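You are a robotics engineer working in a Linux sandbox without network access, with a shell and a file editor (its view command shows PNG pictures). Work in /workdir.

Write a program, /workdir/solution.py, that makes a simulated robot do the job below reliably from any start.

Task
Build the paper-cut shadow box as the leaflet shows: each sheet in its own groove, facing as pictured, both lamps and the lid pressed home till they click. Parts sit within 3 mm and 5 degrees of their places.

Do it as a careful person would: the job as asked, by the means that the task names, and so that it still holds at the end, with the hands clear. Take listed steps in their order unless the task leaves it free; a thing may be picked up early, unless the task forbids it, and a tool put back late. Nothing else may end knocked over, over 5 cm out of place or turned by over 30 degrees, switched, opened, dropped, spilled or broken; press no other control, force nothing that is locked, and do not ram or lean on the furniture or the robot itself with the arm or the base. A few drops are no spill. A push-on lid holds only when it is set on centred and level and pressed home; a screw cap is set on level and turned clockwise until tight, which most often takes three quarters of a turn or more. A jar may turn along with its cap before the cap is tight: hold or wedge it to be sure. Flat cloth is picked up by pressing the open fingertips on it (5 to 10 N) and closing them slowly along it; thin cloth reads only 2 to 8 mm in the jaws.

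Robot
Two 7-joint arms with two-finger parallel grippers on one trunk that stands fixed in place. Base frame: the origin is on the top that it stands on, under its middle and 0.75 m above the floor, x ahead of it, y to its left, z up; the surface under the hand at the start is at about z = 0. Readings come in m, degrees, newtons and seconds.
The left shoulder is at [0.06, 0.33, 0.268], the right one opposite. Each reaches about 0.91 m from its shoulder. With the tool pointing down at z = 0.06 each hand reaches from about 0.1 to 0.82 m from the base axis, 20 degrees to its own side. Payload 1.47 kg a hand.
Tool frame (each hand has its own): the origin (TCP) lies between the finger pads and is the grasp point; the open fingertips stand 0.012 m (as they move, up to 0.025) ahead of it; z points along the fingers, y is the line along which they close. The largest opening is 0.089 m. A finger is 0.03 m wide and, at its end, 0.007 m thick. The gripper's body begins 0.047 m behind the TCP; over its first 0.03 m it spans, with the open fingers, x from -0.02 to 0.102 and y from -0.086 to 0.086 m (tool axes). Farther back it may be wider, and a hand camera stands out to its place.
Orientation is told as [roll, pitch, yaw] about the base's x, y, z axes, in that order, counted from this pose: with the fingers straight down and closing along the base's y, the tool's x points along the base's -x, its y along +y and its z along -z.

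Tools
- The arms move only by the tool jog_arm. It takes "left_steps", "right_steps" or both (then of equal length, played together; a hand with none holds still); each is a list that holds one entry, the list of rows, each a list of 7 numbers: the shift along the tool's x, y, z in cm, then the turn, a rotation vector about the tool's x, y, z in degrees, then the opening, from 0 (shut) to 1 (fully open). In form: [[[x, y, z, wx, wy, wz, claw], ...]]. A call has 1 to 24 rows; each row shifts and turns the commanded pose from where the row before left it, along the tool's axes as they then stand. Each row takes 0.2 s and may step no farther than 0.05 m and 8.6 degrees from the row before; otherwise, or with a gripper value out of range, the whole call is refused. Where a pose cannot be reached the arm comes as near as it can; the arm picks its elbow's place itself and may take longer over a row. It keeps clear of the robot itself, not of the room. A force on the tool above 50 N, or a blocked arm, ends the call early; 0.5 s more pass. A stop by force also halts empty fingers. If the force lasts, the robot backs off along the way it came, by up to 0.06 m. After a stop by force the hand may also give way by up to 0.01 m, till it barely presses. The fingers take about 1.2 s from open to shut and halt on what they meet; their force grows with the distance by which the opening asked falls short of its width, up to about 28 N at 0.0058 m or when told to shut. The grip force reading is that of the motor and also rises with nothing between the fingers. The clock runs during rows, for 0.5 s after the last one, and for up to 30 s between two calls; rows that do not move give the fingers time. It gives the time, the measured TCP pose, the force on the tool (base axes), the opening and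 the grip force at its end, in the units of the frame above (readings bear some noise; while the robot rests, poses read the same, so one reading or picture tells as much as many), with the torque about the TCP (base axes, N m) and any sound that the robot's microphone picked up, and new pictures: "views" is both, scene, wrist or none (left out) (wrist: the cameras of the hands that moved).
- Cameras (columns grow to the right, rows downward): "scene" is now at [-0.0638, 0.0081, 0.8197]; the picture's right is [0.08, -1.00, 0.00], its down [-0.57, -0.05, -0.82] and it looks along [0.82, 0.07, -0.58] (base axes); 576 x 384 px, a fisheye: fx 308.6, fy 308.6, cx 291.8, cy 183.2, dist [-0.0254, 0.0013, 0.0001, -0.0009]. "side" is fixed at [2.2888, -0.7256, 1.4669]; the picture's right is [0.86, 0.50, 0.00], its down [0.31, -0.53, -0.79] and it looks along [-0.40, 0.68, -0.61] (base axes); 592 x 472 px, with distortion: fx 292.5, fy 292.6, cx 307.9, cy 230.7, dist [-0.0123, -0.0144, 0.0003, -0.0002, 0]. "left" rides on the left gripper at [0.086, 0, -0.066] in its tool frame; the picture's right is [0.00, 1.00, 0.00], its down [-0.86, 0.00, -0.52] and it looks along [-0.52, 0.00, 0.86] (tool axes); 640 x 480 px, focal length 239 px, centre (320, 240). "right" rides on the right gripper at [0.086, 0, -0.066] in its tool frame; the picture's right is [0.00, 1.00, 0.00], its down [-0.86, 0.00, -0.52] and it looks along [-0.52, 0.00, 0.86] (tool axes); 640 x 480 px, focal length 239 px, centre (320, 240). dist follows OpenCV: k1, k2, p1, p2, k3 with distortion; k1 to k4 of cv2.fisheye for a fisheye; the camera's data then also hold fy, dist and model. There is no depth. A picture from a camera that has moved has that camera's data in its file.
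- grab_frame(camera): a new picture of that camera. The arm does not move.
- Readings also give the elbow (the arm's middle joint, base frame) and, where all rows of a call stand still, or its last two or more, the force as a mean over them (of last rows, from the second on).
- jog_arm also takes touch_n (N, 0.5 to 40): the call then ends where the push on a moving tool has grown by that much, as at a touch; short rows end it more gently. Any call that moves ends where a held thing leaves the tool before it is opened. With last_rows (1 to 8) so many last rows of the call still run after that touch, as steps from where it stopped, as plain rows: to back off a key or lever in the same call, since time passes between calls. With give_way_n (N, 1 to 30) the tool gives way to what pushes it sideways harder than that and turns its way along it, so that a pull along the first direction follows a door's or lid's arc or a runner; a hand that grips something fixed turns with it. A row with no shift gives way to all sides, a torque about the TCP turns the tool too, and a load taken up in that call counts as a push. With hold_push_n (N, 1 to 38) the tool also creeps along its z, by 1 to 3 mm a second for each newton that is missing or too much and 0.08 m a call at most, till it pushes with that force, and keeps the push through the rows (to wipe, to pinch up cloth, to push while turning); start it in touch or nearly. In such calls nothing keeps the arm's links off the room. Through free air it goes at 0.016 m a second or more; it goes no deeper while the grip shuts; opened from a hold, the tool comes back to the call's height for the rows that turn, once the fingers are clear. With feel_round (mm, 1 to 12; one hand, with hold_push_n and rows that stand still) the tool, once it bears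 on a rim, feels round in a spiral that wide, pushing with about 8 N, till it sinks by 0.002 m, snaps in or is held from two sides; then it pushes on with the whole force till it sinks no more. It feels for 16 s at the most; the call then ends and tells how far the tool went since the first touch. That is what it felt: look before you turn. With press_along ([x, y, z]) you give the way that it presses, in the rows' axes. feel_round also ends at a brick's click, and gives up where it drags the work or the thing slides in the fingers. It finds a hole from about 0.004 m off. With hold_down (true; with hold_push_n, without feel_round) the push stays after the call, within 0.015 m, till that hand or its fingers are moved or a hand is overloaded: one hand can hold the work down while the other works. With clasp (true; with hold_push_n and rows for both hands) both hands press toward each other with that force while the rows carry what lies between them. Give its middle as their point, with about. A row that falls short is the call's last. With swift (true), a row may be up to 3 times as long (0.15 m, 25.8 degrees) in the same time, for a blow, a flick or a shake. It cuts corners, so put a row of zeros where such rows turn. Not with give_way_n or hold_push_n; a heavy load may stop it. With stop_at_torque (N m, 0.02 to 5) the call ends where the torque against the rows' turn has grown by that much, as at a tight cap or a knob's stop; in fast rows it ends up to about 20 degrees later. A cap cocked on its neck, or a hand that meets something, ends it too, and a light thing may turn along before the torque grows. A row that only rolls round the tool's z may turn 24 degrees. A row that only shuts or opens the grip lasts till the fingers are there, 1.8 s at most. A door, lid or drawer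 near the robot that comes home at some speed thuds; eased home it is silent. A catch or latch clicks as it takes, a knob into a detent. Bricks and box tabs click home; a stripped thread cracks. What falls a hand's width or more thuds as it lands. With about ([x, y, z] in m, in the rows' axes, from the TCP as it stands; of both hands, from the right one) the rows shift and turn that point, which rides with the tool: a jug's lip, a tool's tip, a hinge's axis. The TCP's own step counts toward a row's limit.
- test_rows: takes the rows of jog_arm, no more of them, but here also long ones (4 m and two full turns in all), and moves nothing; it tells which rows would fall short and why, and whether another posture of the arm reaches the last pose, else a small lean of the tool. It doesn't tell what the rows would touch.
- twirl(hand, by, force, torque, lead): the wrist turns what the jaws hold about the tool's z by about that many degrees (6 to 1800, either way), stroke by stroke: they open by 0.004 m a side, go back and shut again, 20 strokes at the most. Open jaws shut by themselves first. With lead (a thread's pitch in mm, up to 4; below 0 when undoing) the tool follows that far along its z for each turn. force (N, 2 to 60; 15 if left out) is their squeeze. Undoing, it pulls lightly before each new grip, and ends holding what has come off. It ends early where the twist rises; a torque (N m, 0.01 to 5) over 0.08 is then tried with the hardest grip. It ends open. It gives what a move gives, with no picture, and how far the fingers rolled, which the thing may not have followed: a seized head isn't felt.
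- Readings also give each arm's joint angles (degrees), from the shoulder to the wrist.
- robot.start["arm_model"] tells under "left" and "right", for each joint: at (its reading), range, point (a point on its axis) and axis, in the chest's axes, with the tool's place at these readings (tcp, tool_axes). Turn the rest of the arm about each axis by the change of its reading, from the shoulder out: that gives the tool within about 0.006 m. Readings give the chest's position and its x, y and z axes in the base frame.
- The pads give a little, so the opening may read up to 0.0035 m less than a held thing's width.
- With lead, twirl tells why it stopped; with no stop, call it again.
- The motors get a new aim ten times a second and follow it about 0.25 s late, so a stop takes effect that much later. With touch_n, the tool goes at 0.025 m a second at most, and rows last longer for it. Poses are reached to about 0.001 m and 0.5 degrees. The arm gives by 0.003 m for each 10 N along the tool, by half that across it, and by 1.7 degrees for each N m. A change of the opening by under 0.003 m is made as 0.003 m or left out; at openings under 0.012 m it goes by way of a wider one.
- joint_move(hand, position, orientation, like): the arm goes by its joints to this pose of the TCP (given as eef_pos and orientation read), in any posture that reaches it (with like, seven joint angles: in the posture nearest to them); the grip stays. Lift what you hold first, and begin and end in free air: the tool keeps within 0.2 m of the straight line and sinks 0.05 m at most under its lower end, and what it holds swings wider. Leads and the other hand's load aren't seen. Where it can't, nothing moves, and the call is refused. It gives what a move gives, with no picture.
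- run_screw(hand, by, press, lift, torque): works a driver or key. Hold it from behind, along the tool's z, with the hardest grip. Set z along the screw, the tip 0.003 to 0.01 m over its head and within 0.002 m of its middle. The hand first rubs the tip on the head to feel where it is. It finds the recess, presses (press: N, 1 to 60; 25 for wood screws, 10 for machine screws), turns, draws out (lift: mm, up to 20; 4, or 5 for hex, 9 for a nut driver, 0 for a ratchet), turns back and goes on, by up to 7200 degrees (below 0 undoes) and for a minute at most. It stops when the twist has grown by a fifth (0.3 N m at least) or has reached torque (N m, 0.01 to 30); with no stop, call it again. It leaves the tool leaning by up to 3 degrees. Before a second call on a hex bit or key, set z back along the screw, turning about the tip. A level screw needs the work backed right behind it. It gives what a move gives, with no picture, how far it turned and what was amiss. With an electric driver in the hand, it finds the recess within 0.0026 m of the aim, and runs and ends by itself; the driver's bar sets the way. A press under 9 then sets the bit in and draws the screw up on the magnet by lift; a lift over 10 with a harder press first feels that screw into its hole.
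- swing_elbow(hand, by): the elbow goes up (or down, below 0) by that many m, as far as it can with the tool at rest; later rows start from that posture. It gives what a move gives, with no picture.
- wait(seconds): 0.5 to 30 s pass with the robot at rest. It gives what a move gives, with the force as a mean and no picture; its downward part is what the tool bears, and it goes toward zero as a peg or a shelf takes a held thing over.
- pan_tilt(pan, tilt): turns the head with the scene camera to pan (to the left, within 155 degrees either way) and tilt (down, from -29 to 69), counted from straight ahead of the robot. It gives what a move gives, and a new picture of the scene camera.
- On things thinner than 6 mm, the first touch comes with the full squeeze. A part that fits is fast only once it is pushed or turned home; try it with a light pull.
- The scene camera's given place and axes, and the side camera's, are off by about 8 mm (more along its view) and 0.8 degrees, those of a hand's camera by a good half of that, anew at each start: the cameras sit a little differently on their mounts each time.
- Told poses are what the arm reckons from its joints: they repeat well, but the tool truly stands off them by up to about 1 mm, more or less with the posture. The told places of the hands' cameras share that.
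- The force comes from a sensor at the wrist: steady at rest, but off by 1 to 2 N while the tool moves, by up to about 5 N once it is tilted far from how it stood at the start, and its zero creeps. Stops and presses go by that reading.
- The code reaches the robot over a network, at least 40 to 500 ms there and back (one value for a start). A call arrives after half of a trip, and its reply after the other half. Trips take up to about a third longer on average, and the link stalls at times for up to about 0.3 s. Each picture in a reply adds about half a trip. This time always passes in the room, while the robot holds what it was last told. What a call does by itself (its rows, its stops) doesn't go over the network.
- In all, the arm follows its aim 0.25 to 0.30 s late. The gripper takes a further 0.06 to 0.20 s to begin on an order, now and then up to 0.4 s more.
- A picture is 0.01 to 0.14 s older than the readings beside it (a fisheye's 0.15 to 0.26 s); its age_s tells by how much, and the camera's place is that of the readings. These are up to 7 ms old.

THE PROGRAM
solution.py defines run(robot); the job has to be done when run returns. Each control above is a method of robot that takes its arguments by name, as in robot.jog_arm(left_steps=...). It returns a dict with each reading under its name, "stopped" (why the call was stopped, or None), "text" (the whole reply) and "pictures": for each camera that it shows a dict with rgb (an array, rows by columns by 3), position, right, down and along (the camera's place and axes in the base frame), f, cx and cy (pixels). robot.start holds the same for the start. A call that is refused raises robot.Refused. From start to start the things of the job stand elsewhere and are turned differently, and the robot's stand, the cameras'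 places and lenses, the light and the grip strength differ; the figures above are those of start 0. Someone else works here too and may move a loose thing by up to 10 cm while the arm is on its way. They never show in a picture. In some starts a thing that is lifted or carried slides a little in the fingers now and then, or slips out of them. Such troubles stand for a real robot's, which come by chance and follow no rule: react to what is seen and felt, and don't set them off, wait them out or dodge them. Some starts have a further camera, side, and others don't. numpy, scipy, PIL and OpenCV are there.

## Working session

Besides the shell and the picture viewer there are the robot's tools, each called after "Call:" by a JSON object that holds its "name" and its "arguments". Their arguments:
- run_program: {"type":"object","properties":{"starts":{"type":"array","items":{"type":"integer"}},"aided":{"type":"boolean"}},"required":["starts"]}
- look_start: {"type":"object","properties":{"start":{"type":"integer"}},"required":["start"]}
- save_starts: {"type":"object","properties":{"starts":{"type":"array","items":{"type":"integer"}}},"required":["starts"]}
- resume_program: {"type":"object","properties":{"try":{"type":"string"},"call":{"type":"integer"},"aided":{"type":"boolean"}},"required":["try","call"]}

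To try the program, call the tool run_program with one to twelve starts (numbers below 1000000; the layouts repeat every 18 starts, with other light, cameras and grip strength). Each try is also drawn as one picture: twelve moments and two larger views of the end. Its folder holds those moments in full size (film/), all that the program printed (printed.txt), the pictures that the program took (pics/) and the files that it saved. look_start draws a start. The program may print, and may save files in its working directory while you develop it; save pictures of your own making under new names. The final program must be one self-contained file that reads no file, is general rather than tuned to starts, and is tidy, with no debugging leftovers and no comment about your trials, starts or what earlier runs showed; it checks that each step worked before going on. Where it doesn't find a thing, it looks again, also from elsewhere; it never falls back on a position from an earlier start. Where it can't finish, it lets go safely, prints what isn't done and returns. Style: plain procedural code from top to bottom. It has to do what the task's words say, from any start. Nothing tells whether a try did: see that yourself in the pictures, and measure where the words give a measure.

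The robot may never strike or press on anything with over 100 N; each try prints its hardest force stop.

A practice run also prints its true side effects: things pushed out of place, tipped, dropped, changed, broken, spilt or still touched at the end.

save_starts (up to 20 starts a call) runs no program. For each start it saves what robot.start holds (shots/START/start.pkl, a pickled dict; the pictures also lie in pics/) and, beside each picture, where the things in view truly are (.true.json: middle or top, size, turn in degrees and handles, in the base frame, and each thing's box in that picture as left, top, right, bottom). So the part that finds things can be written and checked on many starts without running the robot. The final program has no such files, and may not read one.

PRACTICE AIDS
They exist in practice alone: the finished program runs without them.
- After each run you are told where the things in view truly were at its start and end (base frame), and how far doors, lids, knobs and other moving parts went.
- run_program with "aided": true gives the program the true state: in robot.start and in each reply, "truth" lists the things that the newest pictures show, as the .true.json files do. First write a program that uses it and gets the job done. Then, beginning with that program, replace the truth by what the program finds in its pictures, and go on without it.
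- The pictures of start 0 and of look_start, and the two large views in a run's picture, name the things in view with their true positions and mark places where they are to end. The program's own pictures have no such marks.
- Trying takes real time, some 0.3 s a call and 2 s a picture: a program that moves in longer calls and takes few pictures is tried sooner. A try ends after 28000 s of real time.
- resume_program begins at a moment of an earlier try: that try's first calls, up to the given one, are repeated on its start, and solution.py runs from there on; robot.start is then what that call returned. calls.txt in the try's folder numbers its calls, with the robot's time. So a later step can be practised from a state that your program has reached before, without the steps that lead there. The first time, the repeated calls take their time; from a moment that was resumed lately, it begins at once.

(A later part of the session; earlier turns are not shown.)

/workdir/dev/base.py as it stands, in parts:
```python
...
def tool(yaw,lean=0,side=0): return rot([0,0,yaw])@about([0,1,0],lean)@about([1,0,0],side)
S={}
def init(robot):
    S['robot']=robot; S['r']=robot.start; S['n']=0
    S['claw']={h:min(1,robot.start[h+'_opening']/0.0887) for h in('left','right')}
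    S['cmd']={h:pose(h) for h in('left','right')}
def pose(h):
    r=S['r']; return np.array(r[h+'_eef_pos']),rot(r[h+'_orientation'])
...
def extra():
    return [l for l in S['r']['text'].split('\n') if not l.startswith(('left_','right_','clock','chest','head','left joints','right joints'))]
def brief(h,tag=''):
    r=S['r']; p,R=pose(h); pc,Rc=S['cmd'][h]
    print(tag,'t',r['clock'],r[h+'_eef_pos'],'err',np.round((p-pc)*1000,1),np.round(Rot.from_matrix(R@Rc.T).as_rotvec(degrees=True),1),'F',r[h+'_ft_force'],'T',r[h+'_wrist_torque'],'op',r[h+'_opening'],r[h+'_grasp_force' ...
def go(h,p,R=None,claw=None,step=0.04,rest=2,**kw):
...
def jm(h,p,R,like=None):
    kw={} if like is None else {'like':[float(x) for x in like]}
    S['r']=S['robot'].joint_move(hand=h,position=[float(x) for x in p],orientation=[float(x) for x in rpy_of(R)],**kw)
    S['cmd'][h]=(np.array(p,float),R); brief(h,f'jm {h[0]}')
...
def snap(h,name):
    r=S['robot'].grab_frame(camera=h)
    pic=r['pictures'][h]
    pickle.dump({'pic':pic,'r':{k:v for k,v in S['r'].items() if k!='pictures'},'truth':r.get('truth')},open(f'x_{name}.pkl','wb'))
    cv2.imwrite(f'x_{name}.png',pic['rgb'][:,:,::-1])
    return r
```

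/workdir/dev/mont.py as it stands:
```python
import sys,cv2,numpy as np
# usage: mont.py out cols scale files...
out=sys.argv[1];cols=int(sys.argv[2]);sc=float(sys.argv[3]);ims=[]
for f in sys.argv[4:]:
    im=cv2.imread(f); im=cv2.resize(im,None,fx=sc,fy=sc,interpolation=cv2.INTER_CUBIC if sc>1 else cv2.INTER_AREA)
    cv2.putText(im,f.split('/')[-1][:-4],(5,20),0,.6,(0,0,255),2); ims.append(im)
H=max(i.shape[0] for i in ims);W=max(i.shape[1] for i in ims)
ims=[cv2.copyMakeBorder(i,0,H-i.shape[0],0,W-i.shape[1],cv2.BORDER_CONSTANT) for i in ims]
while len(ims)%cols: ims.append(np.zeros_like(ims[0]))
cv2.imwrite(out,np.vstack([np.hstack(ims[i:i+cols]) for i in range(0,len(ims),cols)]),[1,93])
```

View /workdir/view/a.png

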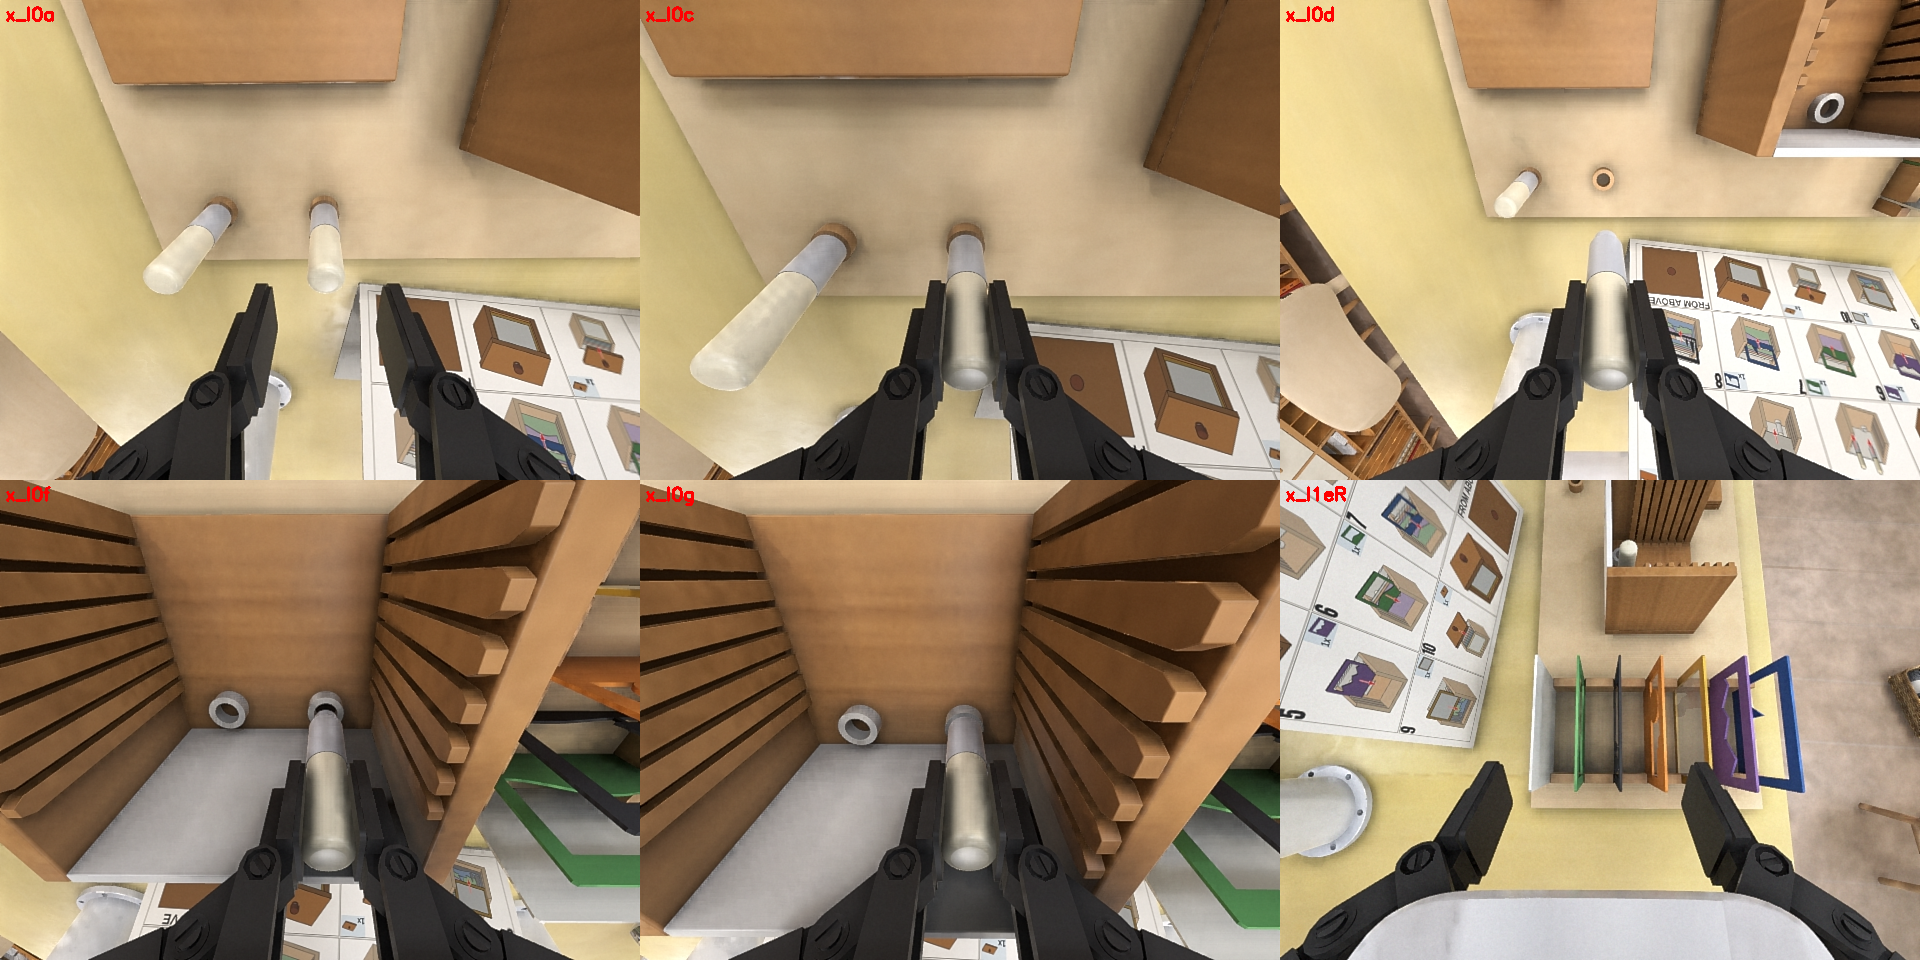

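```bash
cd /workdir && cut -c1-150 runs/005_start9/calls.txt | sed -n 1,26p; cat > dev/t2.py <<'EOF'
def tr(r,*names):
    for t in r.get('truth') or []:
        if any(n in t['name'] for n in names): print('   T',t['name'],t['centre'],t['yaw'],t['tilt'],t['foot_top_z'])
def run(robot):
    init(robot); S['claw']['left']=0
    for f in (5,10,15,20,25,30,35,38):
        r=go('left',None,rest=10,hold_push_n=f); print([k for k in r if not k.startswith(('left','right'))] if f==5 else '', r.get('sound'))
    tr(snap('left','a'),'lamp')
    S['cmd']['left']=pose('left')
    go('left',pose('left')[0]+[0,0,0.001]); tr(snap('left','b'),'lamp','frame')
    go('left',pose('left')[0]+[0,0,0.01],step=0.002,touch_n=3); tr(snap('left','c'),'lamp','frame')
EOF
cat dev/base.py dev/t2.py > solution.py
```

```text
1 1.9 s jog_arm
2 4.1 s jog_arm
3 7.2 s jog_arm
4 10.7 s jog_arm
5 12.3 s jog_arm
6 12.5 s grab_frame
7 14.1 s jog_arm
8 14.2 s grab_frame
9 16.9 s jog_arm
10 17.1 s grab_frame
11 19.1 s jog_arm
12 19.2 s grab_frame
13 21.6 s jog_arm
14 21.7 s grab_frame
15 21.9 s grab_frame
16 23.8 s jog_arm
17 24.0 s grab_frame
18 26.8 s jog_arm
19 28.5 s jog_arm
20 30.7 s jog_arm
21 30.9 s grab_frame
22 33.9 s jog_arm
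23 34.0 s grab_frame
24 36.0 s jog_arm
25 36.1 s grab_frame
26 39.0 s jog_arm
```

Call:
{"name": "resume_program", "arguments": {"try": "runs/005_start9", "call": 19, "aided": true}}

```text
start 9: the program ran to its end; ended at 56 s after 13 calls; force stops 0; side effects: cut lamp is still touched; cut frame is still touched; picture: runs/006_start9/film.png
truly, at the start (base frame, m): grooved frame middle [0.51, 0.051, 0.074], turned 93.0 degrees; gold-edged pane middle [0.559, -0.187, 0.067], turned 93.0 degrees; black fir cutout middle [0.469, -0.192, 0.067], turned 93.0 degrees; blue boat cutout middle [0.649, -0.182, 0.067], turned 93.0 degrees; green hill cutout middle [0.424, -0.195, 0.067], turned 93.0 degrees; purple mountain cutout middle [0.604, -0.184, 0.067], turned 93.0 degrees; orange sunset cutout middle [0.514, -0.19, 0.067], turned 93.0 degrees; white diffuser middle [0.379, -0.197, 0.067], turned 93.0 degrees; battery lamp middle [0.379, 0.233, 0.061], turned 93.0 degrees; battery lamp middle [0.374, 0.323, 0.061], turned 93.0 degrees; oak lid middle [0.546, 0.288, 0.031], turned 93.0 degrees; leaflet middle [0.178, -0.014, 0.133], turned 86.0 degrees; shadow box board middle [0.5, 0.05, 0.021], turned 93.0 degrees
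truly, at the end (base frame, m): grooved frame middle [0.514, 0.048, 0.074], turned 94.0 degrees; gold-edged pane middle [0.559, -0.187, 0.067], turned 93.0 degrees; black fir cutout middle [0.469, -0.192, 0.067], turned 93.0 degrees; blue boat cutout middle [0.649, -0.182, 0.067], turned 93.0 degrees; green hill cutout middle [0.424, -0.195, 0.067], turned 93.0 degrees; purple mountain cutout middle [0.604, -0.184, 0.067], turned 93.0 degrees; orange sunset cutout middle [0.514, -0.19, 0.067], turned 93.0 degrees; white diffuser middle [0.379, -0.197, 0.067], turned 93.0 degrees; battery lamp middle [0.472, 0.01, 0.073], turned 94.0 degrees; battery lamp middle [0.374, 0.323, 0.061], turned 93.0 degrees; oak lid middle [0.546, 0.288, 0.031], turned 93.0 degrees; shadow box board middle [0.5, 0.05, 0.021], turned 93.0 degrees; leaflet middle [0.178, -0.014, 0.133], turned 86.0 degrees
go l t 31.3 [0.4693, 0.0121, 0.1106] err [ 0.2 -0.5 -0.1] [0. 0. 0.] F [-1.4, 0.7, 5.6] T [0.08, 0.05, 0.0] op 0.0209 28.2 q [ 36  18   2 115  -1  48  42] 
['stopped', 'text', 'clock', 'chest position', 'chest axes', 'head pan, tilt', 'truth', 'pictures'] None
go l t 34.2 [0.4694, 0.0121, 0.1105] err [ 0.3 -0.5 -0.2] [-0.1 -0.1  0. ] F [-2.2, 1.2, 10.0] T [0.07, 0.12, 0.0] op 0.0209 27.6 q [ 36  17   2 115  -1  48  42] 
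 None
go l t 37.1 [0.4707, 0.0118, 0.1103] err [ 1.6 -0.8 -0.4] [-0.1 -0.2 -0. ] F [-2.7, 2.3, 14.9] T [0.14, 0.16, 0.0] op 0.0209 27.6 q [ 36  18   2 115  -1  47  42] 
 None
go l t 40.0 [0.4704, 0.0116, 0.1089] err [ 1.3 -1.  -1.8] [-0.1 -0.4 -0. ] F [-6.0, 4.8, 19.4] T [0.2, 0.13, -0.03] op 0.0209 28.2 q [ 36  18   2 115  -1  47  42] ['heard: snap']
 None
go l t 42.8 [0.4706, 0.0114, 0.1089] err [ 1.5 -1.2 -1.8] [-0.1 -0.4 -0. ] F [-7.7, 6.0, 24.5] T [0.24, 0.2, 0.0] op 0.0209 28.4 q [ 36  18   2 115  -1  47  42] 
 None
go l t 45.7 [0.4709, 0.0111, 0.1088] err [ 1.8 -1.5 -1.9] [-0.2 -0.4 -0. ] F [-9.8, 7.7, 29.6] T [0.25, 0.24, -0.02] op 0.0209 28.3 q [ 36  18   2 115  -1  47  42] 
 None
go l t 48.6 [0.472, 0.0109, 0.107] err [ 2.9 -1.7 -3.7] [-0.4 -0.6 -0. ] F [-10.6, 9.0, 34.2] T [0.19, 0.2, 0.01] op 0.0209 28.2 q [ 36  18   2 115  -1  46  42] 
 None
go l t 51.5 [0.4725, 0.0107, 0.1064] err [ 3.4 -1.9 -4.3] [-0.7 -0.8 -0. ] F [-12.3, 9.7, 38.9] T [0.07, 0.05, -0.03] op 0.0209 28.3 q [ 36  18   2 116  -1  46  42] 
 None
   T battery lamp [0.471, 0.011, 0.073] 93.0 1 [0.023, 0.122]
   T battery lamp [0.374, 0.323, 0.061] 93.0 0 [0.012, 0.11]
go l t 52.9 [0.4734, 0.0096, 0.106] err [ 0.9 -1.1 -1.4] [-0.1 -0.1 -0. ] F [-7.9, 6.3, 33.7] T [0.01, 0.1, -0.07] op 0.0209 27.9 q [ 36  18   2 116  -1  45  42] 
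   T grooved frame [0.514, 0.048, 0.074] 94.0 0 [0.011, 0.136]
   T battery lamp [0.472, 0.01, 0.073] 94.0 0 [0.024, 0.122]
   T battery lamp [0.374, 0.323, 0.061] 93.0 0 [0.012, 0.11]
go l t 55.5 [0.4733, 0.0096, 0.106] err [ -0.1   0.  -10. ] [-0.1 -0.1 -0. ] F [-1.0, 0.3, 1.2] T [-0.14, -0.02, -0.02] op 0.0209 28.1 q [ 36  18   2 116  -1  46  42] ["stopped in row 7 (left hand): the force on the tool changed by as much as was asked; the commanded pose now lies on the row's line, as far along as the tool got"]
   T grooved frame [0.514, 0.048, 0.074] 94.0 0 [0.012, 0.136]
   T battery lamp [0.472, 0.01, 0.073] 94.0 0 [0.024, 0.122]
   T battery lamp [0.374, 0.323, 0.061] 93.0 0 [0.012, 0.11]
```

```bash
cd /workdir && python - <<'EOF'
s=open('dev/base.py').read()
s=s.replace("""r[h+'_grasp_force'],'q',np.round(r[h+'_joint angles']).astype(int),extra() or '')""","""r[h+'_grasp_force'],'q',np.round(r[h+'_joint angles']).astype(int),[e[:50] for e in extra()] or '')""")
open('dev/base.py','w').write(s)
EOF
cat > dev/t3.py <<'EOF'
def tr(r,*names):
    for t in r.get('truth') or []:
        if any(n in t['name'] for n in names): print('   T',t['name'],t['centre'],t['yaw'],t['tilt'],t['foot_top_z'])
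def run(robot):
    init(robot)
    a=np.radians(3.3); F=np.array([0.5106,0.0511,0.]); n=np.array([np.cos(a),np.sin(a),0]);w=np.array([-n[1],n[0],0]);z=np.array([0,0,1.])
    K=np.array([0.5144,-0.1895,0])
    R=tool(-86.7,25); 
    go('right',[0.45,-0.30,0.33],tool(-40),rest=0,claw=0.25); go('right',[0.45,-0.25,0.25],R,rest=0)
    RL=tool(-10,25); go('left',F-0.17*n+0.13*w+0.30*z-RL@np.array([0.086,0,-0.0664]),RL)
    def tcp(top): return top-0.03*w-0.011*z-0.025*R[:,2]
    for k,(name,slot) in enumerate([('white',0),('orange',3),('purple',5)]):
        T=K+(slot-3)*0.045*n+0.122*z
        go('right',tcp(T)+0.04*z,claw=0.22); snap('right',f's{k}a')
        go('right',tcp(T),step=0.02); 
        go('right',None,claw=0,rest=4); snap('right',f's{k}b')
        go('right',tcp(T)+0.14*z); tr(snap('right',f's{k}c'),name)
        G=F+(-0.020+0.013*k)*n+0.134*z
        go('right',tcp(G)+0.128*z); go('right',tcp(G)+0.120*z); snap('right',f's{k}d'); tr(snap('left',f's{k}dL'),name,'frame')
        go('right',tcp(G)+0.1*z,step=0.004,touch_n=2.5)
        if S['r']['stopped']: return
        go('right',tcp(G)-0.003*z,step=0.005,touch_n=4); snap('right',f's{k}e'); tr(snap('left',f's{k}eL'),name,'frame')
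        go('right',None,claw=0.07,rest=3); snap('right',f's{k}f')
        go('right',tcp(G)+0.05*z,step=0.02); snap('right',f's{k}g'); tr(snap('left',f's{k}gL'),name,'frame')
    go('right',F-0.25*w+0.2*z,tool(-86.7,80))
    D=np.array([0.5472,0.2888,0]); RL=tool(93.3); go('left',D+0.25*z,RL,claw=0.6); go('left',D+0.1*z); snap('left','d0')
    go('left',D+0.053*z,step=0.005,touch_n=4); go('left',None,claw=0,rest=6); snap('left','d1')
    go('left',D+0.33*z); go('left',F+0.33*z); snap('left','d2'); tr(snap('right','d2R'),'lid')
    go('left',F+0.2*z); snap('left','d3'); tr(snap('right','d3R'),'lid')
    go('left',F+0.15*z,step=0.003,touch_n=4); snap('left','d4'); tr(snap('right','d4R'),'lid','frame')
    for f in (8,14,20,26,32,38):
        go('left',None,rest=8,hold_push_n=f,give_way_n=2)
        if 'heard' in S['r']['text']: break
    tr(snap('right','d5R'),'lid','frame')
    S['cmd']['left']=pose('left'); go('left',pose('left')[0]+0.004*z,step=0.002); go('left',None,claw=0.6,rest=4); go('left',F+0.25*z);  tr(snap('right','d6R'),'lid','frame')
EOF
cat dev/base.py dev/t3.py > solution.py
```

```text
(no output)
```

Call:
{"name": "run_program", "arguments": {"starts": [9], "aided": true}}

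```text
start 9: the program ran to its end; ended at 20 s after 15 calls; force stops 0; side effects: cut diffuser is still touched; picture: runs/007_start9/film.png
truly, at the start (base frame, m): grooved frame middle [0.51, 0.051, 0.074], turned 93.0 degrees; gold-edged pane middle [0.559, -0.187, 0.067], turned 93.0 degrees; black fir cutout middle [0.469, -0.192, 0.067], turned 93.0 degrees; blue boat cutout middle [0.649, -0.182, 0.067], turned 93.0 degrees; green hill cutout middle [0.424, -0.195, 0.067], turned 93.0 degrees; purple mountain cutout middle [0.604, -0.184, 0.067], turned 93.0 degrees; orange sunset cutout middle [0.514, -0.19, 0.067], turned 93.0 degrees; white diffuser middle [0.379, -0.197, 0.067], turned 93.0 degrees; battery lamp middle [0.379, 0.233, 0.061], turned 93.0 degrees; battery lamp middle [0.374, 0.323, 0.061], turned 93.0 degrees; oak lid middle [0.546, 0.288, 0.031], turned 93.0 degrees; leaflet middle [0.178, -0.014, 0.133], turned 86.0 degrees; shadow box board middle [0.5, 0.05, 0.021], turned 93.0 degrees
truly, at the end (base frame, m): grooved frame middle [0.51, 0.051, 0.074], turned 93.0 degrees; gold-edged pane middle [0.559, -0.187, 0.067], turned 93.0 degrees; black fir cutout middle [0.469, -0.192, 0.067], turned 93.0 degrees; blue boat cutout middle [0.649, -0.182, 0.067], turned 93.0 degrees; green hill cutout middle [0.424, -0.195, 0.067], turned 93.0 degrees; purple mountain cutout middle [0.604, -0.184, 0.067], turned 93.0 degrees; orange sunset cutout middle [0.514, -0.19, 0.067], turned 93.0 degrees; white diffuser middle [0.491, 0.047, 0.186], turned 93.0 degrees; battery lamp middle [0.379, 0.233, 0.061], turned 93.0 degrees; battery lamp middle [0.374, 0.323, 0.061], turned 93.0 degrees; oak lid middle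 [0.546, 0.288, 0.031], turned 93.0 degrees; shadow box board middle [0.5, 0.05, 0.021], turned 93.0 degrees; leaflet middle [0.178, -0.014, 0.133], turned 86.0 degrees
go r t 1.9 [0.4504, -0.3002, 0.3298] err [ 0.4 -0.2 -0.2] [-0.1 -0.   0.2] F [-0.2, 0.0, 0.0] T [-0.02, -0.02, -0.01] op 0.022 0.0 q [  47  -22  -35  117  -13   81 -124] 
go r t 3.9 [0.4501, -0.2501, 0.2501] err [ 0.1 -0.1  0.1] [-0.1  0.1 -0.2] F [-0.8, 0.2, 0.1] T [-0.04, -0.1, -0.03] op 0.022 0.0 q [ 42 -19 -40 131  14  64 -96] 
go l t 5.8 [0.3822, 0.1624, 0.2032] err [-0.3 -0.  -0.3] [ 0.1 -0.   0.2] F [-0.1, 0.2, 0.0] T [-0.04, -0.01, 0.01] op 0.0889 0.1 q [  64    2  -40  118    6   85 -169] 
go r t 7.5 [0.3818, -0.2382, 0.1739] err [-0.2 -0.4  0.2] [-0.2 -0.  -0. ] F [-0.6, 0.4, -0.1] T [-0.05, -0.07, -0.02] op 0.0187 0.1 q [ 40 -28 -37 152  10  51 -94] 
go r t 9.4 [0.382, -0.2378, 0.1338] err [ 0.  -0.   0.1] [-0.2 -0.  -0. ] F [-0.7, 0.3, -0.1] T [-0.04, -0.1, -0.04] op 0.0187 0.0 q [ 43 -23 -41 155  14  44 -99] 
go r t 11.6 [0.3819, -0.2378, 0.1337] err [-0.1 -0.   0. ] [-0.2 -0.  -0. ] F [-0.7, 0.2, -0.1] T [-0.03, -0.09, -0.03] op 0.0024 24.6 q [ 43 -23 -41 155  14  44 -99] 
go r t 13.7 [0.3815, -0.238, 0.2741] err [-0.5 -0.2  0.4] [-0.2 -0.  -0. ] F [-0.7, 0.3, -0.8] T [-0.03, -0.11, -0.04] op 0.0024 24.5 q [ 37 -35 -31 140   8  68 -85] 
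   T white diffuser [0.379, -0.198, 0.207] 93.0 0 [0.152, 0.262]
go r t 16.4 [0.4927, 0.0097, 0.2738] err [-0.3  0.2  0.1] [-0.   0.2  0.1] F [-0.5, 0.4, -0.7] T [-0.07, -0.08, -0.03] op 0.0024 24.8 q [ 52   6 -22 108  29  59 -77] 
go r t 17.7 [0.4931, 0.0092, 0.2656] err [ 0.1 -0.3 -0.1] [-0.   0.2  0.1] F [-0.5, 0.3, -0.6] T [-0.06, -0.07, -0.02] op 0.0024 24.8 q [ 52   6 -22 109  30  58 -78] 
   T grooved frame [0.51, 0.051, 0.074] 93.0 0 [0.012, 0.136]
   T white diffuser [0.491, 0.047, 0.194] 93.0 4 [0.134, 0.254]
go r t 19.6 [0.4934, 0.0093, 0.2577] err [ 0.4 -0.2 12. ] [-0.   0.2  0.1] F [-0.5, 0.4, 0.6] T [-0.08, -0.06, -0.02] op 0.0024 24.6 q [ 51   7 -22 109  30  57 -79] ['stopped in row 4 (right hand): the force on the to']
```

```bash
cd /workdir && python dev/mont.py view/a.png 3 1 runs/007_start9/x_{s0a,s0b,s0c,s0d,s0dL}.png runs/007_start9/film/11*.png
```

```text
(no output)
```

View /workdir/view/a.png

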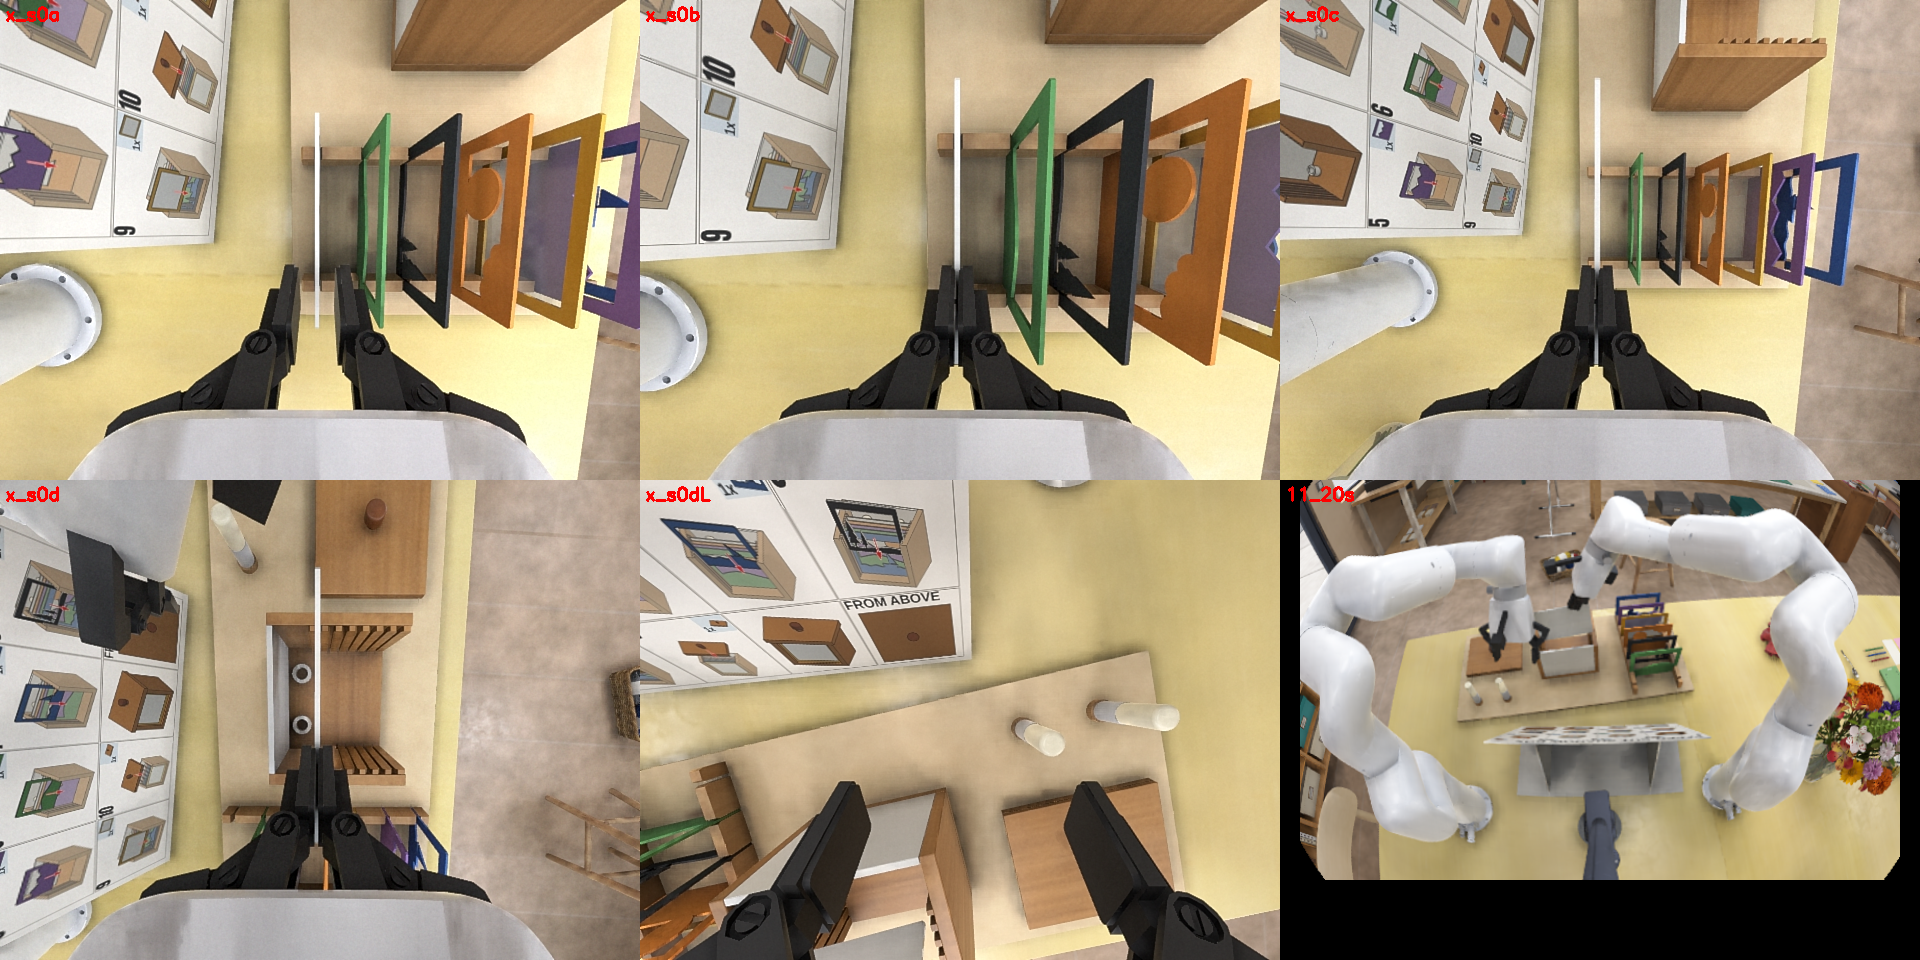

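```bash
cd /workdir && cat > dev/t4.py <<'EOF'
def run(robot):
    global brief
    init(robot); brief=lambda *a:None
    a=np.radians(3.3); F=np.array([0.5106,0.0511,0.]); n=np.array([np.cos(a),np.sin(a),0]);w=np.array([-n[1],n[0],0]);z=np.array([0,0,1.])
    K=np.array([0.5144,-0.1895,0])
    R=tool(-86.7,25); 
    if robot.start['right_joint angles'][6]>0: jm('right',[0.45,-0.30,0.33],R,like=[42,-19,-40,131,14,64,-96])
    go('right',[0.45,-0.30,0.33],R,rest=0,claw=0.25); go('right',[0.45,-0.25,0.25],R,rest=0)
    go('left',[0.45,0.33,0.33])
    def rel(name):
        for t in S['r'].get('truth') or []:
            if name in t['name']:
                d=(np.array(t['centre'])-pose('right')[0])*1000
                return f"({d@w:.0f},{d[2]:.0f},{t['tilt']},{S['r']['right_ft_force'][2]})"
    for k,(name,slot,off,dep) in enumerate([('white',0,-0.03,.011),('orange',3,0,.011),('purple',5,0,.018),('gold',4,-0.03,.018)]):
        def tcp(top): return top+off*w-dep*z-0.025*R[:,2]
        T=K+(slot-3)*0.045*n+0.122*z; out=[]
        go('right',tcp(T)+0.04*z,claw=0.22); snap('right',f's{k}a')
        go('right',tcp(T),step=0.02); 
        go('right',None,claw=0,rest=4); out.append(rel(name))
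        go('right',tcp(T)+0.14*z); out.append(rel(name))
        G=F+(-0.020+0.013*k)*n+0.134*z
        for i in range(2):
            go('right',tcp(G)+0.128*z); out.append(rel(name))
            go('right',tcp(T)+0.14*z); out.append(rel(name))
        snap('right',f's{k}b')
        go('right',tcp(T)+0.05*z); out.append(rel(name)); go('right',tcp(T),step=0.005,touch_n=4); out.append(rel(name))
        go('right',None,claw=0.2,rest=3); go('right',tcp(T)+0.05*z)
        print(name,S['r']['clock'],*out)
EOF
cat dev/base.py dev/t4.py > solution.py
```

```text
(no output)
```

Call:
{"name": "run_program", "arguments": {"starts": [9,27,45,63], "aided": true}}

```text
start 9: the program ran to its end; ended at 110 s after 59 calls; force stops 0; side effects: none; picture: runs/008_start9/film.png
truly, at the start (base frame, m): grooved frame middle [0.51, 0.051, 0.074], turned 93.0 degrees; gold-edged pane middle [0.559, -0.187, 0.067], turned 93.0 degrees; black fir cutout middle [0.469, -0.192, 0.067], turned 93.0 degrees; blue boat cutout middle [0.649, -0.182, 0.067], turned 93.0 degrees; green hill cutout middle [0.424, -0.195, 0.067], turned 93.0 degrees; purple mountain cutout middle [0.604, -0.184, 0.067], turned 93.0 degrees; orange sunset cutout middle [0.514, -0.19, 0.067], turned 93.0 degrees; white diffuser middle [0.379, -0.197, 0.067], turned 93.0 degrees; battery lamp middle [0.379, 0.233, 0.061], turned 93.0 degrees; battery lamp middle [0.374, 0.323, 0.061], turned 93.0 degrees; oak lid middle [0.546, 0.288, 0.031], turned 93.0 degrees; leaflet middle [0.178, -0.014, 0.133], turned 86.0 degrees; shadow box board middle [0.5, 0.05, 0.021], turned 93.0 degrees
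truly, at the end (base frame, m): grooved frame middle [0.51, 0.051, 0.074], turned 93.0 degrees; gold-edged pane middle [0.558, -0.187, 0.067], turned 93.0 degrees; black fir cutout middle [0.469, -0.192, 0.067], turned 93.0 degrees; blue boat cutout middle [0.649, -0.182, 0.067], turned 93.0 degrees; green hill cutout middle [0.424, -0.195, 0.067], turned 93.0 degrees; purple mountain cutout middle [0.604, -0.184, 0.067], turned 93.0 degrees; orange sunset cutout middle [0.512, -0.189, 0.067], turned 93.0 degrees; white diffuser middle [0.38, -0.202, 0.067], turned 93.0 degrees; battery lamp middle [0.379, 0.233, 0.061], turned 93.0 degrees; battery lamp middle [0.374, 0.323, 0.061], turned 93.0 degrees; oak lid middle [0.546, 0.288, 0.031], turned 93.0 degrees; shadow box board middle [0.5, 0.05, 0.021], turned 93.0 degrees; leaflet middle [0.178, -0.014, 0.133], turned 86.0 degrees
white 31.9 (41,-67,0,0.1) (41,-67,0,-0.7) (41,-68,0,-0.7) (36,-73,6,-0.4) (36,-73,6,-0.6) (36,-73,6,-0.7) (36,-73,6,-0.7) (36,-73,6,0.0)
orange 58.1 (10,-67,0,-0.4) (11,-67,0,-0.5) (11,-67,0,-0.4) (11,-67,0,-0.5) (11,-67,0,-0.2) (11,-68,0,-0.6) (11,-68,0,-0.5) (11,-67,0,-0.6)
purple 84.0 (10,-60,0,-0.5) (10,-61,1,-0.5) (10,-61,0,-0.6) (10,-61,0,-0.6) (10,-61,0,-0.7) (10,-64,0,-0.5) (10,-64,0,-0.8) (10,-63,0,0.6)
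gold 109.9 (40,-59,0,-0.1) (40,-60,0,-0.7) (40,-60,0,-0.4) (40,-60,0,-0.6) (40,-60,0,-0.5) (40,-60,0,-0.5) (40,-60,0,-0.3) (40,-60,0,-0.7)

start 27: the program ran to its end; ended at 112 s after 59 calls; force stops 0; side effects: none; picture: runs/008_start27/film.png
truly, at the start (base frame, m): grooved frame middle [0.51, 0.051, 0.074], turned 93.0 degrees; gold-edged pane middle [0.559, -0.187, 0.067], turned 93.0 degrees; black fir cutout middle [0.469, -0.192, 0.067], turned 93.0 degrees; blue boat cutout middle [0.649, -0.182, 0.067], turned 93.0 degrees; green hill cutout middle [0.424, -0.195, 0.067], turned 93.0 degrees; purple mountain cutout middle [0.604, -0.184, 0.067], turned 93.0 degrees; orange sunset cutout middle [0.514, -0.19, 0.067], turned 93.0 degrees; white diffuser middle [0.379, -0.197, 0.067], turned 93.0 degrees; battery lamp middle [0.379, 0.233, 0.061], turned 93.0 degrees; battery lamp middle [0.374, 0.323, 0.061], turned 93.0 degrees; oak lid middle [0.546, 0.288, 0.031], turned 93.0 degrees; leaflet middle [0.178, -0.014, 0.133], turned 86.0 degrees; shadow box board middle [0.5, 0.05, 0.021], turned 93.0 degrees
truly, at the end (base frame, m): grooved frame middle [0.51, 0.051, 0.074], turned 93.0 degrees; gold-edged pane middle [0.557, -0.188, 0.067], turned 93.0 degrees; black fir cutout middle [0.469, -0.192, 0.067], turned 93.0 degrees; blue boat cutout middle [0.649, -0.182, 0.067], turned 93.0 degrees; green hill cutout middle [0.424, -0.195, 0.067], turned 93.0 degrees; purple mountain cutout middle [0.603, -0.185, 0.067], turned 93.0 degrees; orange sunset cutout middle [0.514, -0.19, 0.067], turned 93.0 degrees; white diffuser middle [0.379, -0.198, 0.067], turned 93.0 degrees; battery lamp middle [0.379, 0.233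, 0.061], turned 93.0 degrees; battery lamp middle [0.374, 0.323, 0.061], turned 93.0 degrees; oak lid middle [0.546, 0.288, 0.031], turned 93.0 degrees; shadow box board middle [0.5, 0.05, 0.021], turned 93.0 degrees; leaflet middle [0.178, -0.014, 0.133], turned 86.0 degrees
white 32.9 (41,-67,0,0.1) (40,-68,0,-0.7) (41,-68,0,-0.5) (41,-68,0,-0.7) (41,-68,0,-0.7) (40,-67,0,-0.5) (40,-68,0,-0.3) (40,-67,0,0.7)
orange 59.4 (10,-67,0,-0.2) (11,-68,0,-0.4) (11,-68,0,-0.3) (11,-68,0,-0.1) (10,-68,0,-0.3) (10,-68,0,-0.5) (11,-68,0,-0.4) (11,-67,0,0.5)
purple 85.6 (11,-61,0,-0.1) (10,-61,0,-0.4) (10,-62,0,-0.7) (11,-62,1,-0.3) (10,-61,1,-0.4) (10,-62,1,-0.3) (10,-61,1,-0.3) (10,-61,0,0.8)
gold 111.7 (40,-61,0,-0.3) (40,-61,0,-0.7) (41,-62,0,-0.6) (41,-61,0,-1.0) (40,-62,0,-0.6) (40,-61,0,-0.7) (40,-61,0,-0.5) (40,-61,0,-0.9)

start 45: the program ran to its end; ended at 108 s after 59 calls; force stops 0; side effects: none; picture: runs/008_start45/film.png
truly, at the start (base frame, m): grooved frame middle [0.51, 0.051, 0.074], turned 93.0 degrees; gold-edged pane middle [0.559, -0.187, 0.067], turned 93.0 degrees; black fir cutout middle [0.469, -0.192, 0.067], turned 93.0 degrees; blue boat cutout middle [0.649, -0.182, 0.067], turned 93.0 degrees; green hill cutout middle [0.424, -0.195, 0.067], turned 93.0 degrees; purple mountain cutout middle [0.604, -0.184, 0.067], turned 93.0 degrees; orange sunset cutout middle [0.514, -0.19, 0.067], turned 93.0 degrees; white diffuser middle [0.379, -0.197, 0.067], turned 93.0 degrees; battery lamp middle [0.379, 0.233, 0.061], turned 93.0 degrees; battery lamp middle [0.374, 0.323, 0.061], turned 93.0 degrees; oak lid middle [0.546, 0.288, 0.031], turned 93.0 degrees; leaflet middle [0.178, -0.014, 0.133], turned 86.0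 degrees; shadow box board middle [0.5, 0.05, 0.021], turned 93.0 degrees
truly, at the end (base frame, m): grooved frame middle [0.51, 0.051, 0.074], turned 93.0 degrees; gold-edged pane middle [0.558, -0.187, 0.067], turned 93.0 degrees; black fir cutout middle [0.469, -0.192, 0.067], turned 93.0 degrees; blue boat cutout middle [0.649, -0.182, 0.067], turned 93.0 degrees; green hill cutout middle [0.424, -0.195, 0.067], turned 93.0 degrees; purple mountain cutout middle [0.603, -0.184, 0.067], turned 93.0 degrees; orange sunset cutout middle [0.512, -0.19, 0.067], turned 93.0 degrees; white diffuser middle [0.379, -0.197, 0.067], turned 93.0 degrees; battery lamp middle [0.379, 0.233, 0.061], turned 93.0 degrees; battery lamp middle [0.374, 0.323, 0.061], turned 93.0 degrees; oak lid middle [0.546, 0.288, 0.031], turned 93.0 degrees; shadow box board middle [0.5, 0.05, 0.021], turned 93.0 degrees; leaflet middle [0.178, -0.014, 0.133], turned 86.0 degrees
white 32.1 (41,-67,0,0.2) (41,-68,0,-0.3) (40,-68,0,-0.6) (41,-68,0,-0.2) (41,-68,0,-0.2) (40,-68,0,-0.6) (40,-68,0,-0.1) (41,-67,0,-0.1)
orange 57.2 (11,-67,0,0.2) (11,-67,0,-0.6) (11,-72,0,-0.3) (11,-72,0,-0.1) (11,-72,0,-0.3) (11,-73,0,0.0) (9,-77,2,0.3) (11,-76,0,0.0)
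purple 82.3 (10,-60,0,0.1) (10,-60,0,-0.3) (10,-61,1,0.1) (10,-61,1,-0.3) (10,-60,1,0.0) (10,-64,1,0.3) (10,-63,1,-0.2) (10,-64,0,0.8)
gold 107.8 (40,-59,0,0.3) (40,-61,0,-0.5) (40,-60,0,-0.1) (40,-61,0,-0.4) (41,-60,0,-0.5) (40,-60,0,-0.5) (41,-60,0,-0.3) (40,-60,0,-0.1)

start 63: the program ran to its end; ended at 113 s after 59 calls; force stops 0; side effects: none; picture: runs/008_start63/film.png
truly, at the start (base frame, m): grooved frame middle [0.51, 0.051, 0.074], turned 93.0 degrees; gold-edged pane middle [0.559, -0.187, 0.067], turned 93.0 degrees; black fir cutout middle [0.469, -0.192, 0.067], turned 93.0 degrees; blue boat cutout middle [0.649, -0.182, 0.067], turned 93.0 degrees; green hill cutout middle [0.424, -0.195, 0.067], turned 93.0 degrees; purple mountain cutout middle [0.604, -0.184, 0.067], turned 93.0 degrees; orange sunset cutout middle [0.514, -0.189, 0.067], turned 93.0 degrees; white diffuser middle [0.379, -0.197, 0.067], turned 93.0 degrees; battery lamp middle [0.379, 0.234, 0.061], turned 93.0 degrees; battery lamp middle [0.374, 0.323, 0.061], turned 93.0 degrees; oak lid middle [0.546, 0.288, 0.031], turned 93.0 degrees; leaflet middle [0.178, -0.014, 0.133], turned 86.0 degrees; shadow box board middle [0.5, 0.05, 0.021], turned 93.0 degrees
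truly, at the end (base frame, m): grooved frame middle [0.51, 0.051, 0.074], turned 93.0 degrees; gold-edged pane middle [0.558, -0.189, 0.067], turned 93.0 degrees; black fir cutout middle [0.469, -0.192, 0.067], turned 93.0 degrees; blue boat cutout middle [0.649, -0.182, 0.067], turned 93.0 degrees; green hill cutout middle [0.424, -0.195, 0.067], turned 93.0 degrees; purple mountain cutout middle [0.558, -0.154, 0.088], turned 94.0 degrees; orange sunset cutout middle [0.512, -0.189, 0.067], turned 93.0 degrees; white diffuser middle [0.378, -0.197, 0.067], turned 93.0 degrees; battery lamp middle [0.379, 0.234, 0.061], turned 93.0 degrees; battery lamp middle [0.374, 0.323, 0.061], turned 93.0 degrees; oak lid middle [0.546, 0.288, 0.031], turned 93.0 degrees; shadow box board middle [0.5, 0.05, 0.021], turned 93.0 degrees; leaflet middle [0.178, -0.014, 0.133], turned 86.0 degrees
white 32.7 (41,-67,0,0.3) (41,-68,0,-0.7) (41,-67,0,-0.4) (41,-68,0,-0.4) (40,-68,0,-0.6) (41,-67,0,-0.5) (40,-67,0,-0.7) (41,-67,0,-0.2)
orange 58.8 (11,-67,0,-0.1) (11,-67,0,-0.2) (11,-67,0,-0.2) (11,-68,0,-0.2) (11,-68,0,-0.1) (11,-68,0,-0.2) (10,-67,0,-0.2) (11,-67,0,-0.2)
purple 83.0 (11,-60,1,-0.2) (11,-61,0,-0.4) (-99,-180,29,-0.5) (40,-180,29,-0.2) (-201,-180,29,0.0) (40,-180,29,0.0) (40,-90,29,-0.1) (40,-40,29,-0.1)
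gold 112.9 (41,-61,0,4.1) (41,-61,0,-1.0) (40,-62,1,-0.9) (41,-61,1,-0.6) (40,-61,1,-0.5) (40,-61,1,-0.8) (41,-60,1,-0.5) (41,-60,0,0.7)
```

```bash
cd /workdir && sed -n 30,46p runs/008_start63/calls.txt; python dev/mont.py view/a.png 2 1 runs/008_start63/x_{s2a,s2b,s3a}.png runs/008_start63/film/08*.png
```

```text
30 57.3 s jog_arm
31 58.8 s jog_arm
32 60.5 s jog_arm
33 60.6 s grab_frame
34 62.4 s jog_arm
35 64.5 s jog_arm
36 66.4 s jog_arm
37 67.8 s jog_arm
38 69.7 s jog_arm
39 72.2 s jog_arm
40 74.6 s jog_arm
41 74.8 s grab_frame
42 76.5 s jog_arm
43 79.6 s jog_arm
44 81.5 s jog_arm
45 83.0 s jog_arm
46 84.5 s jog_arm
```

View /workdir/view/a.png

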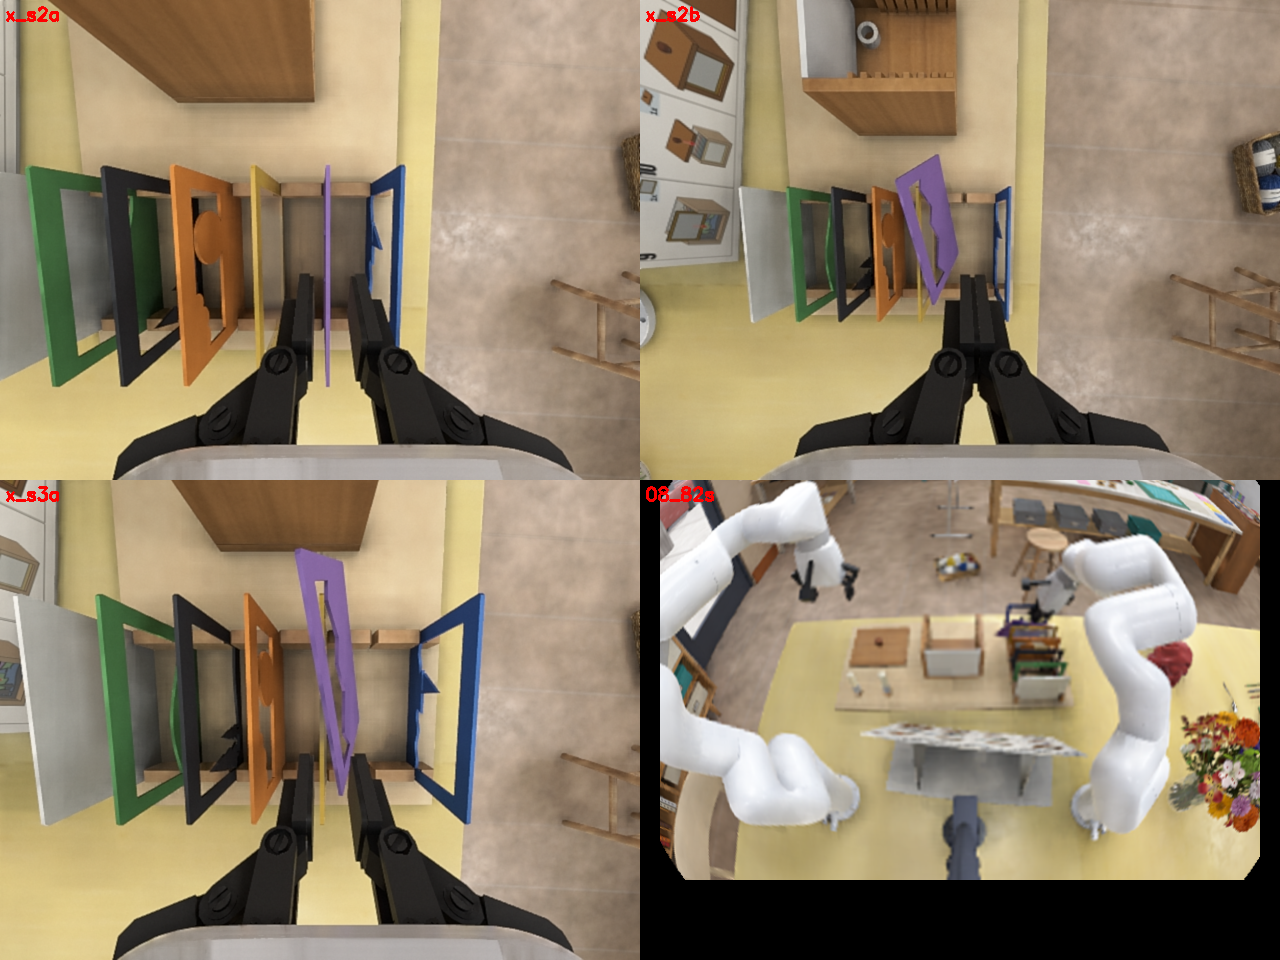

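```bash
cd /workdir && python dev/mont.py view/a.png 5 0.6 shots/{0,1,2,3,4,6,7,8,10,11,12,13,14,15,16,17,18,19,20,21}/pics/000_left.png
```

```text
(no output)
```

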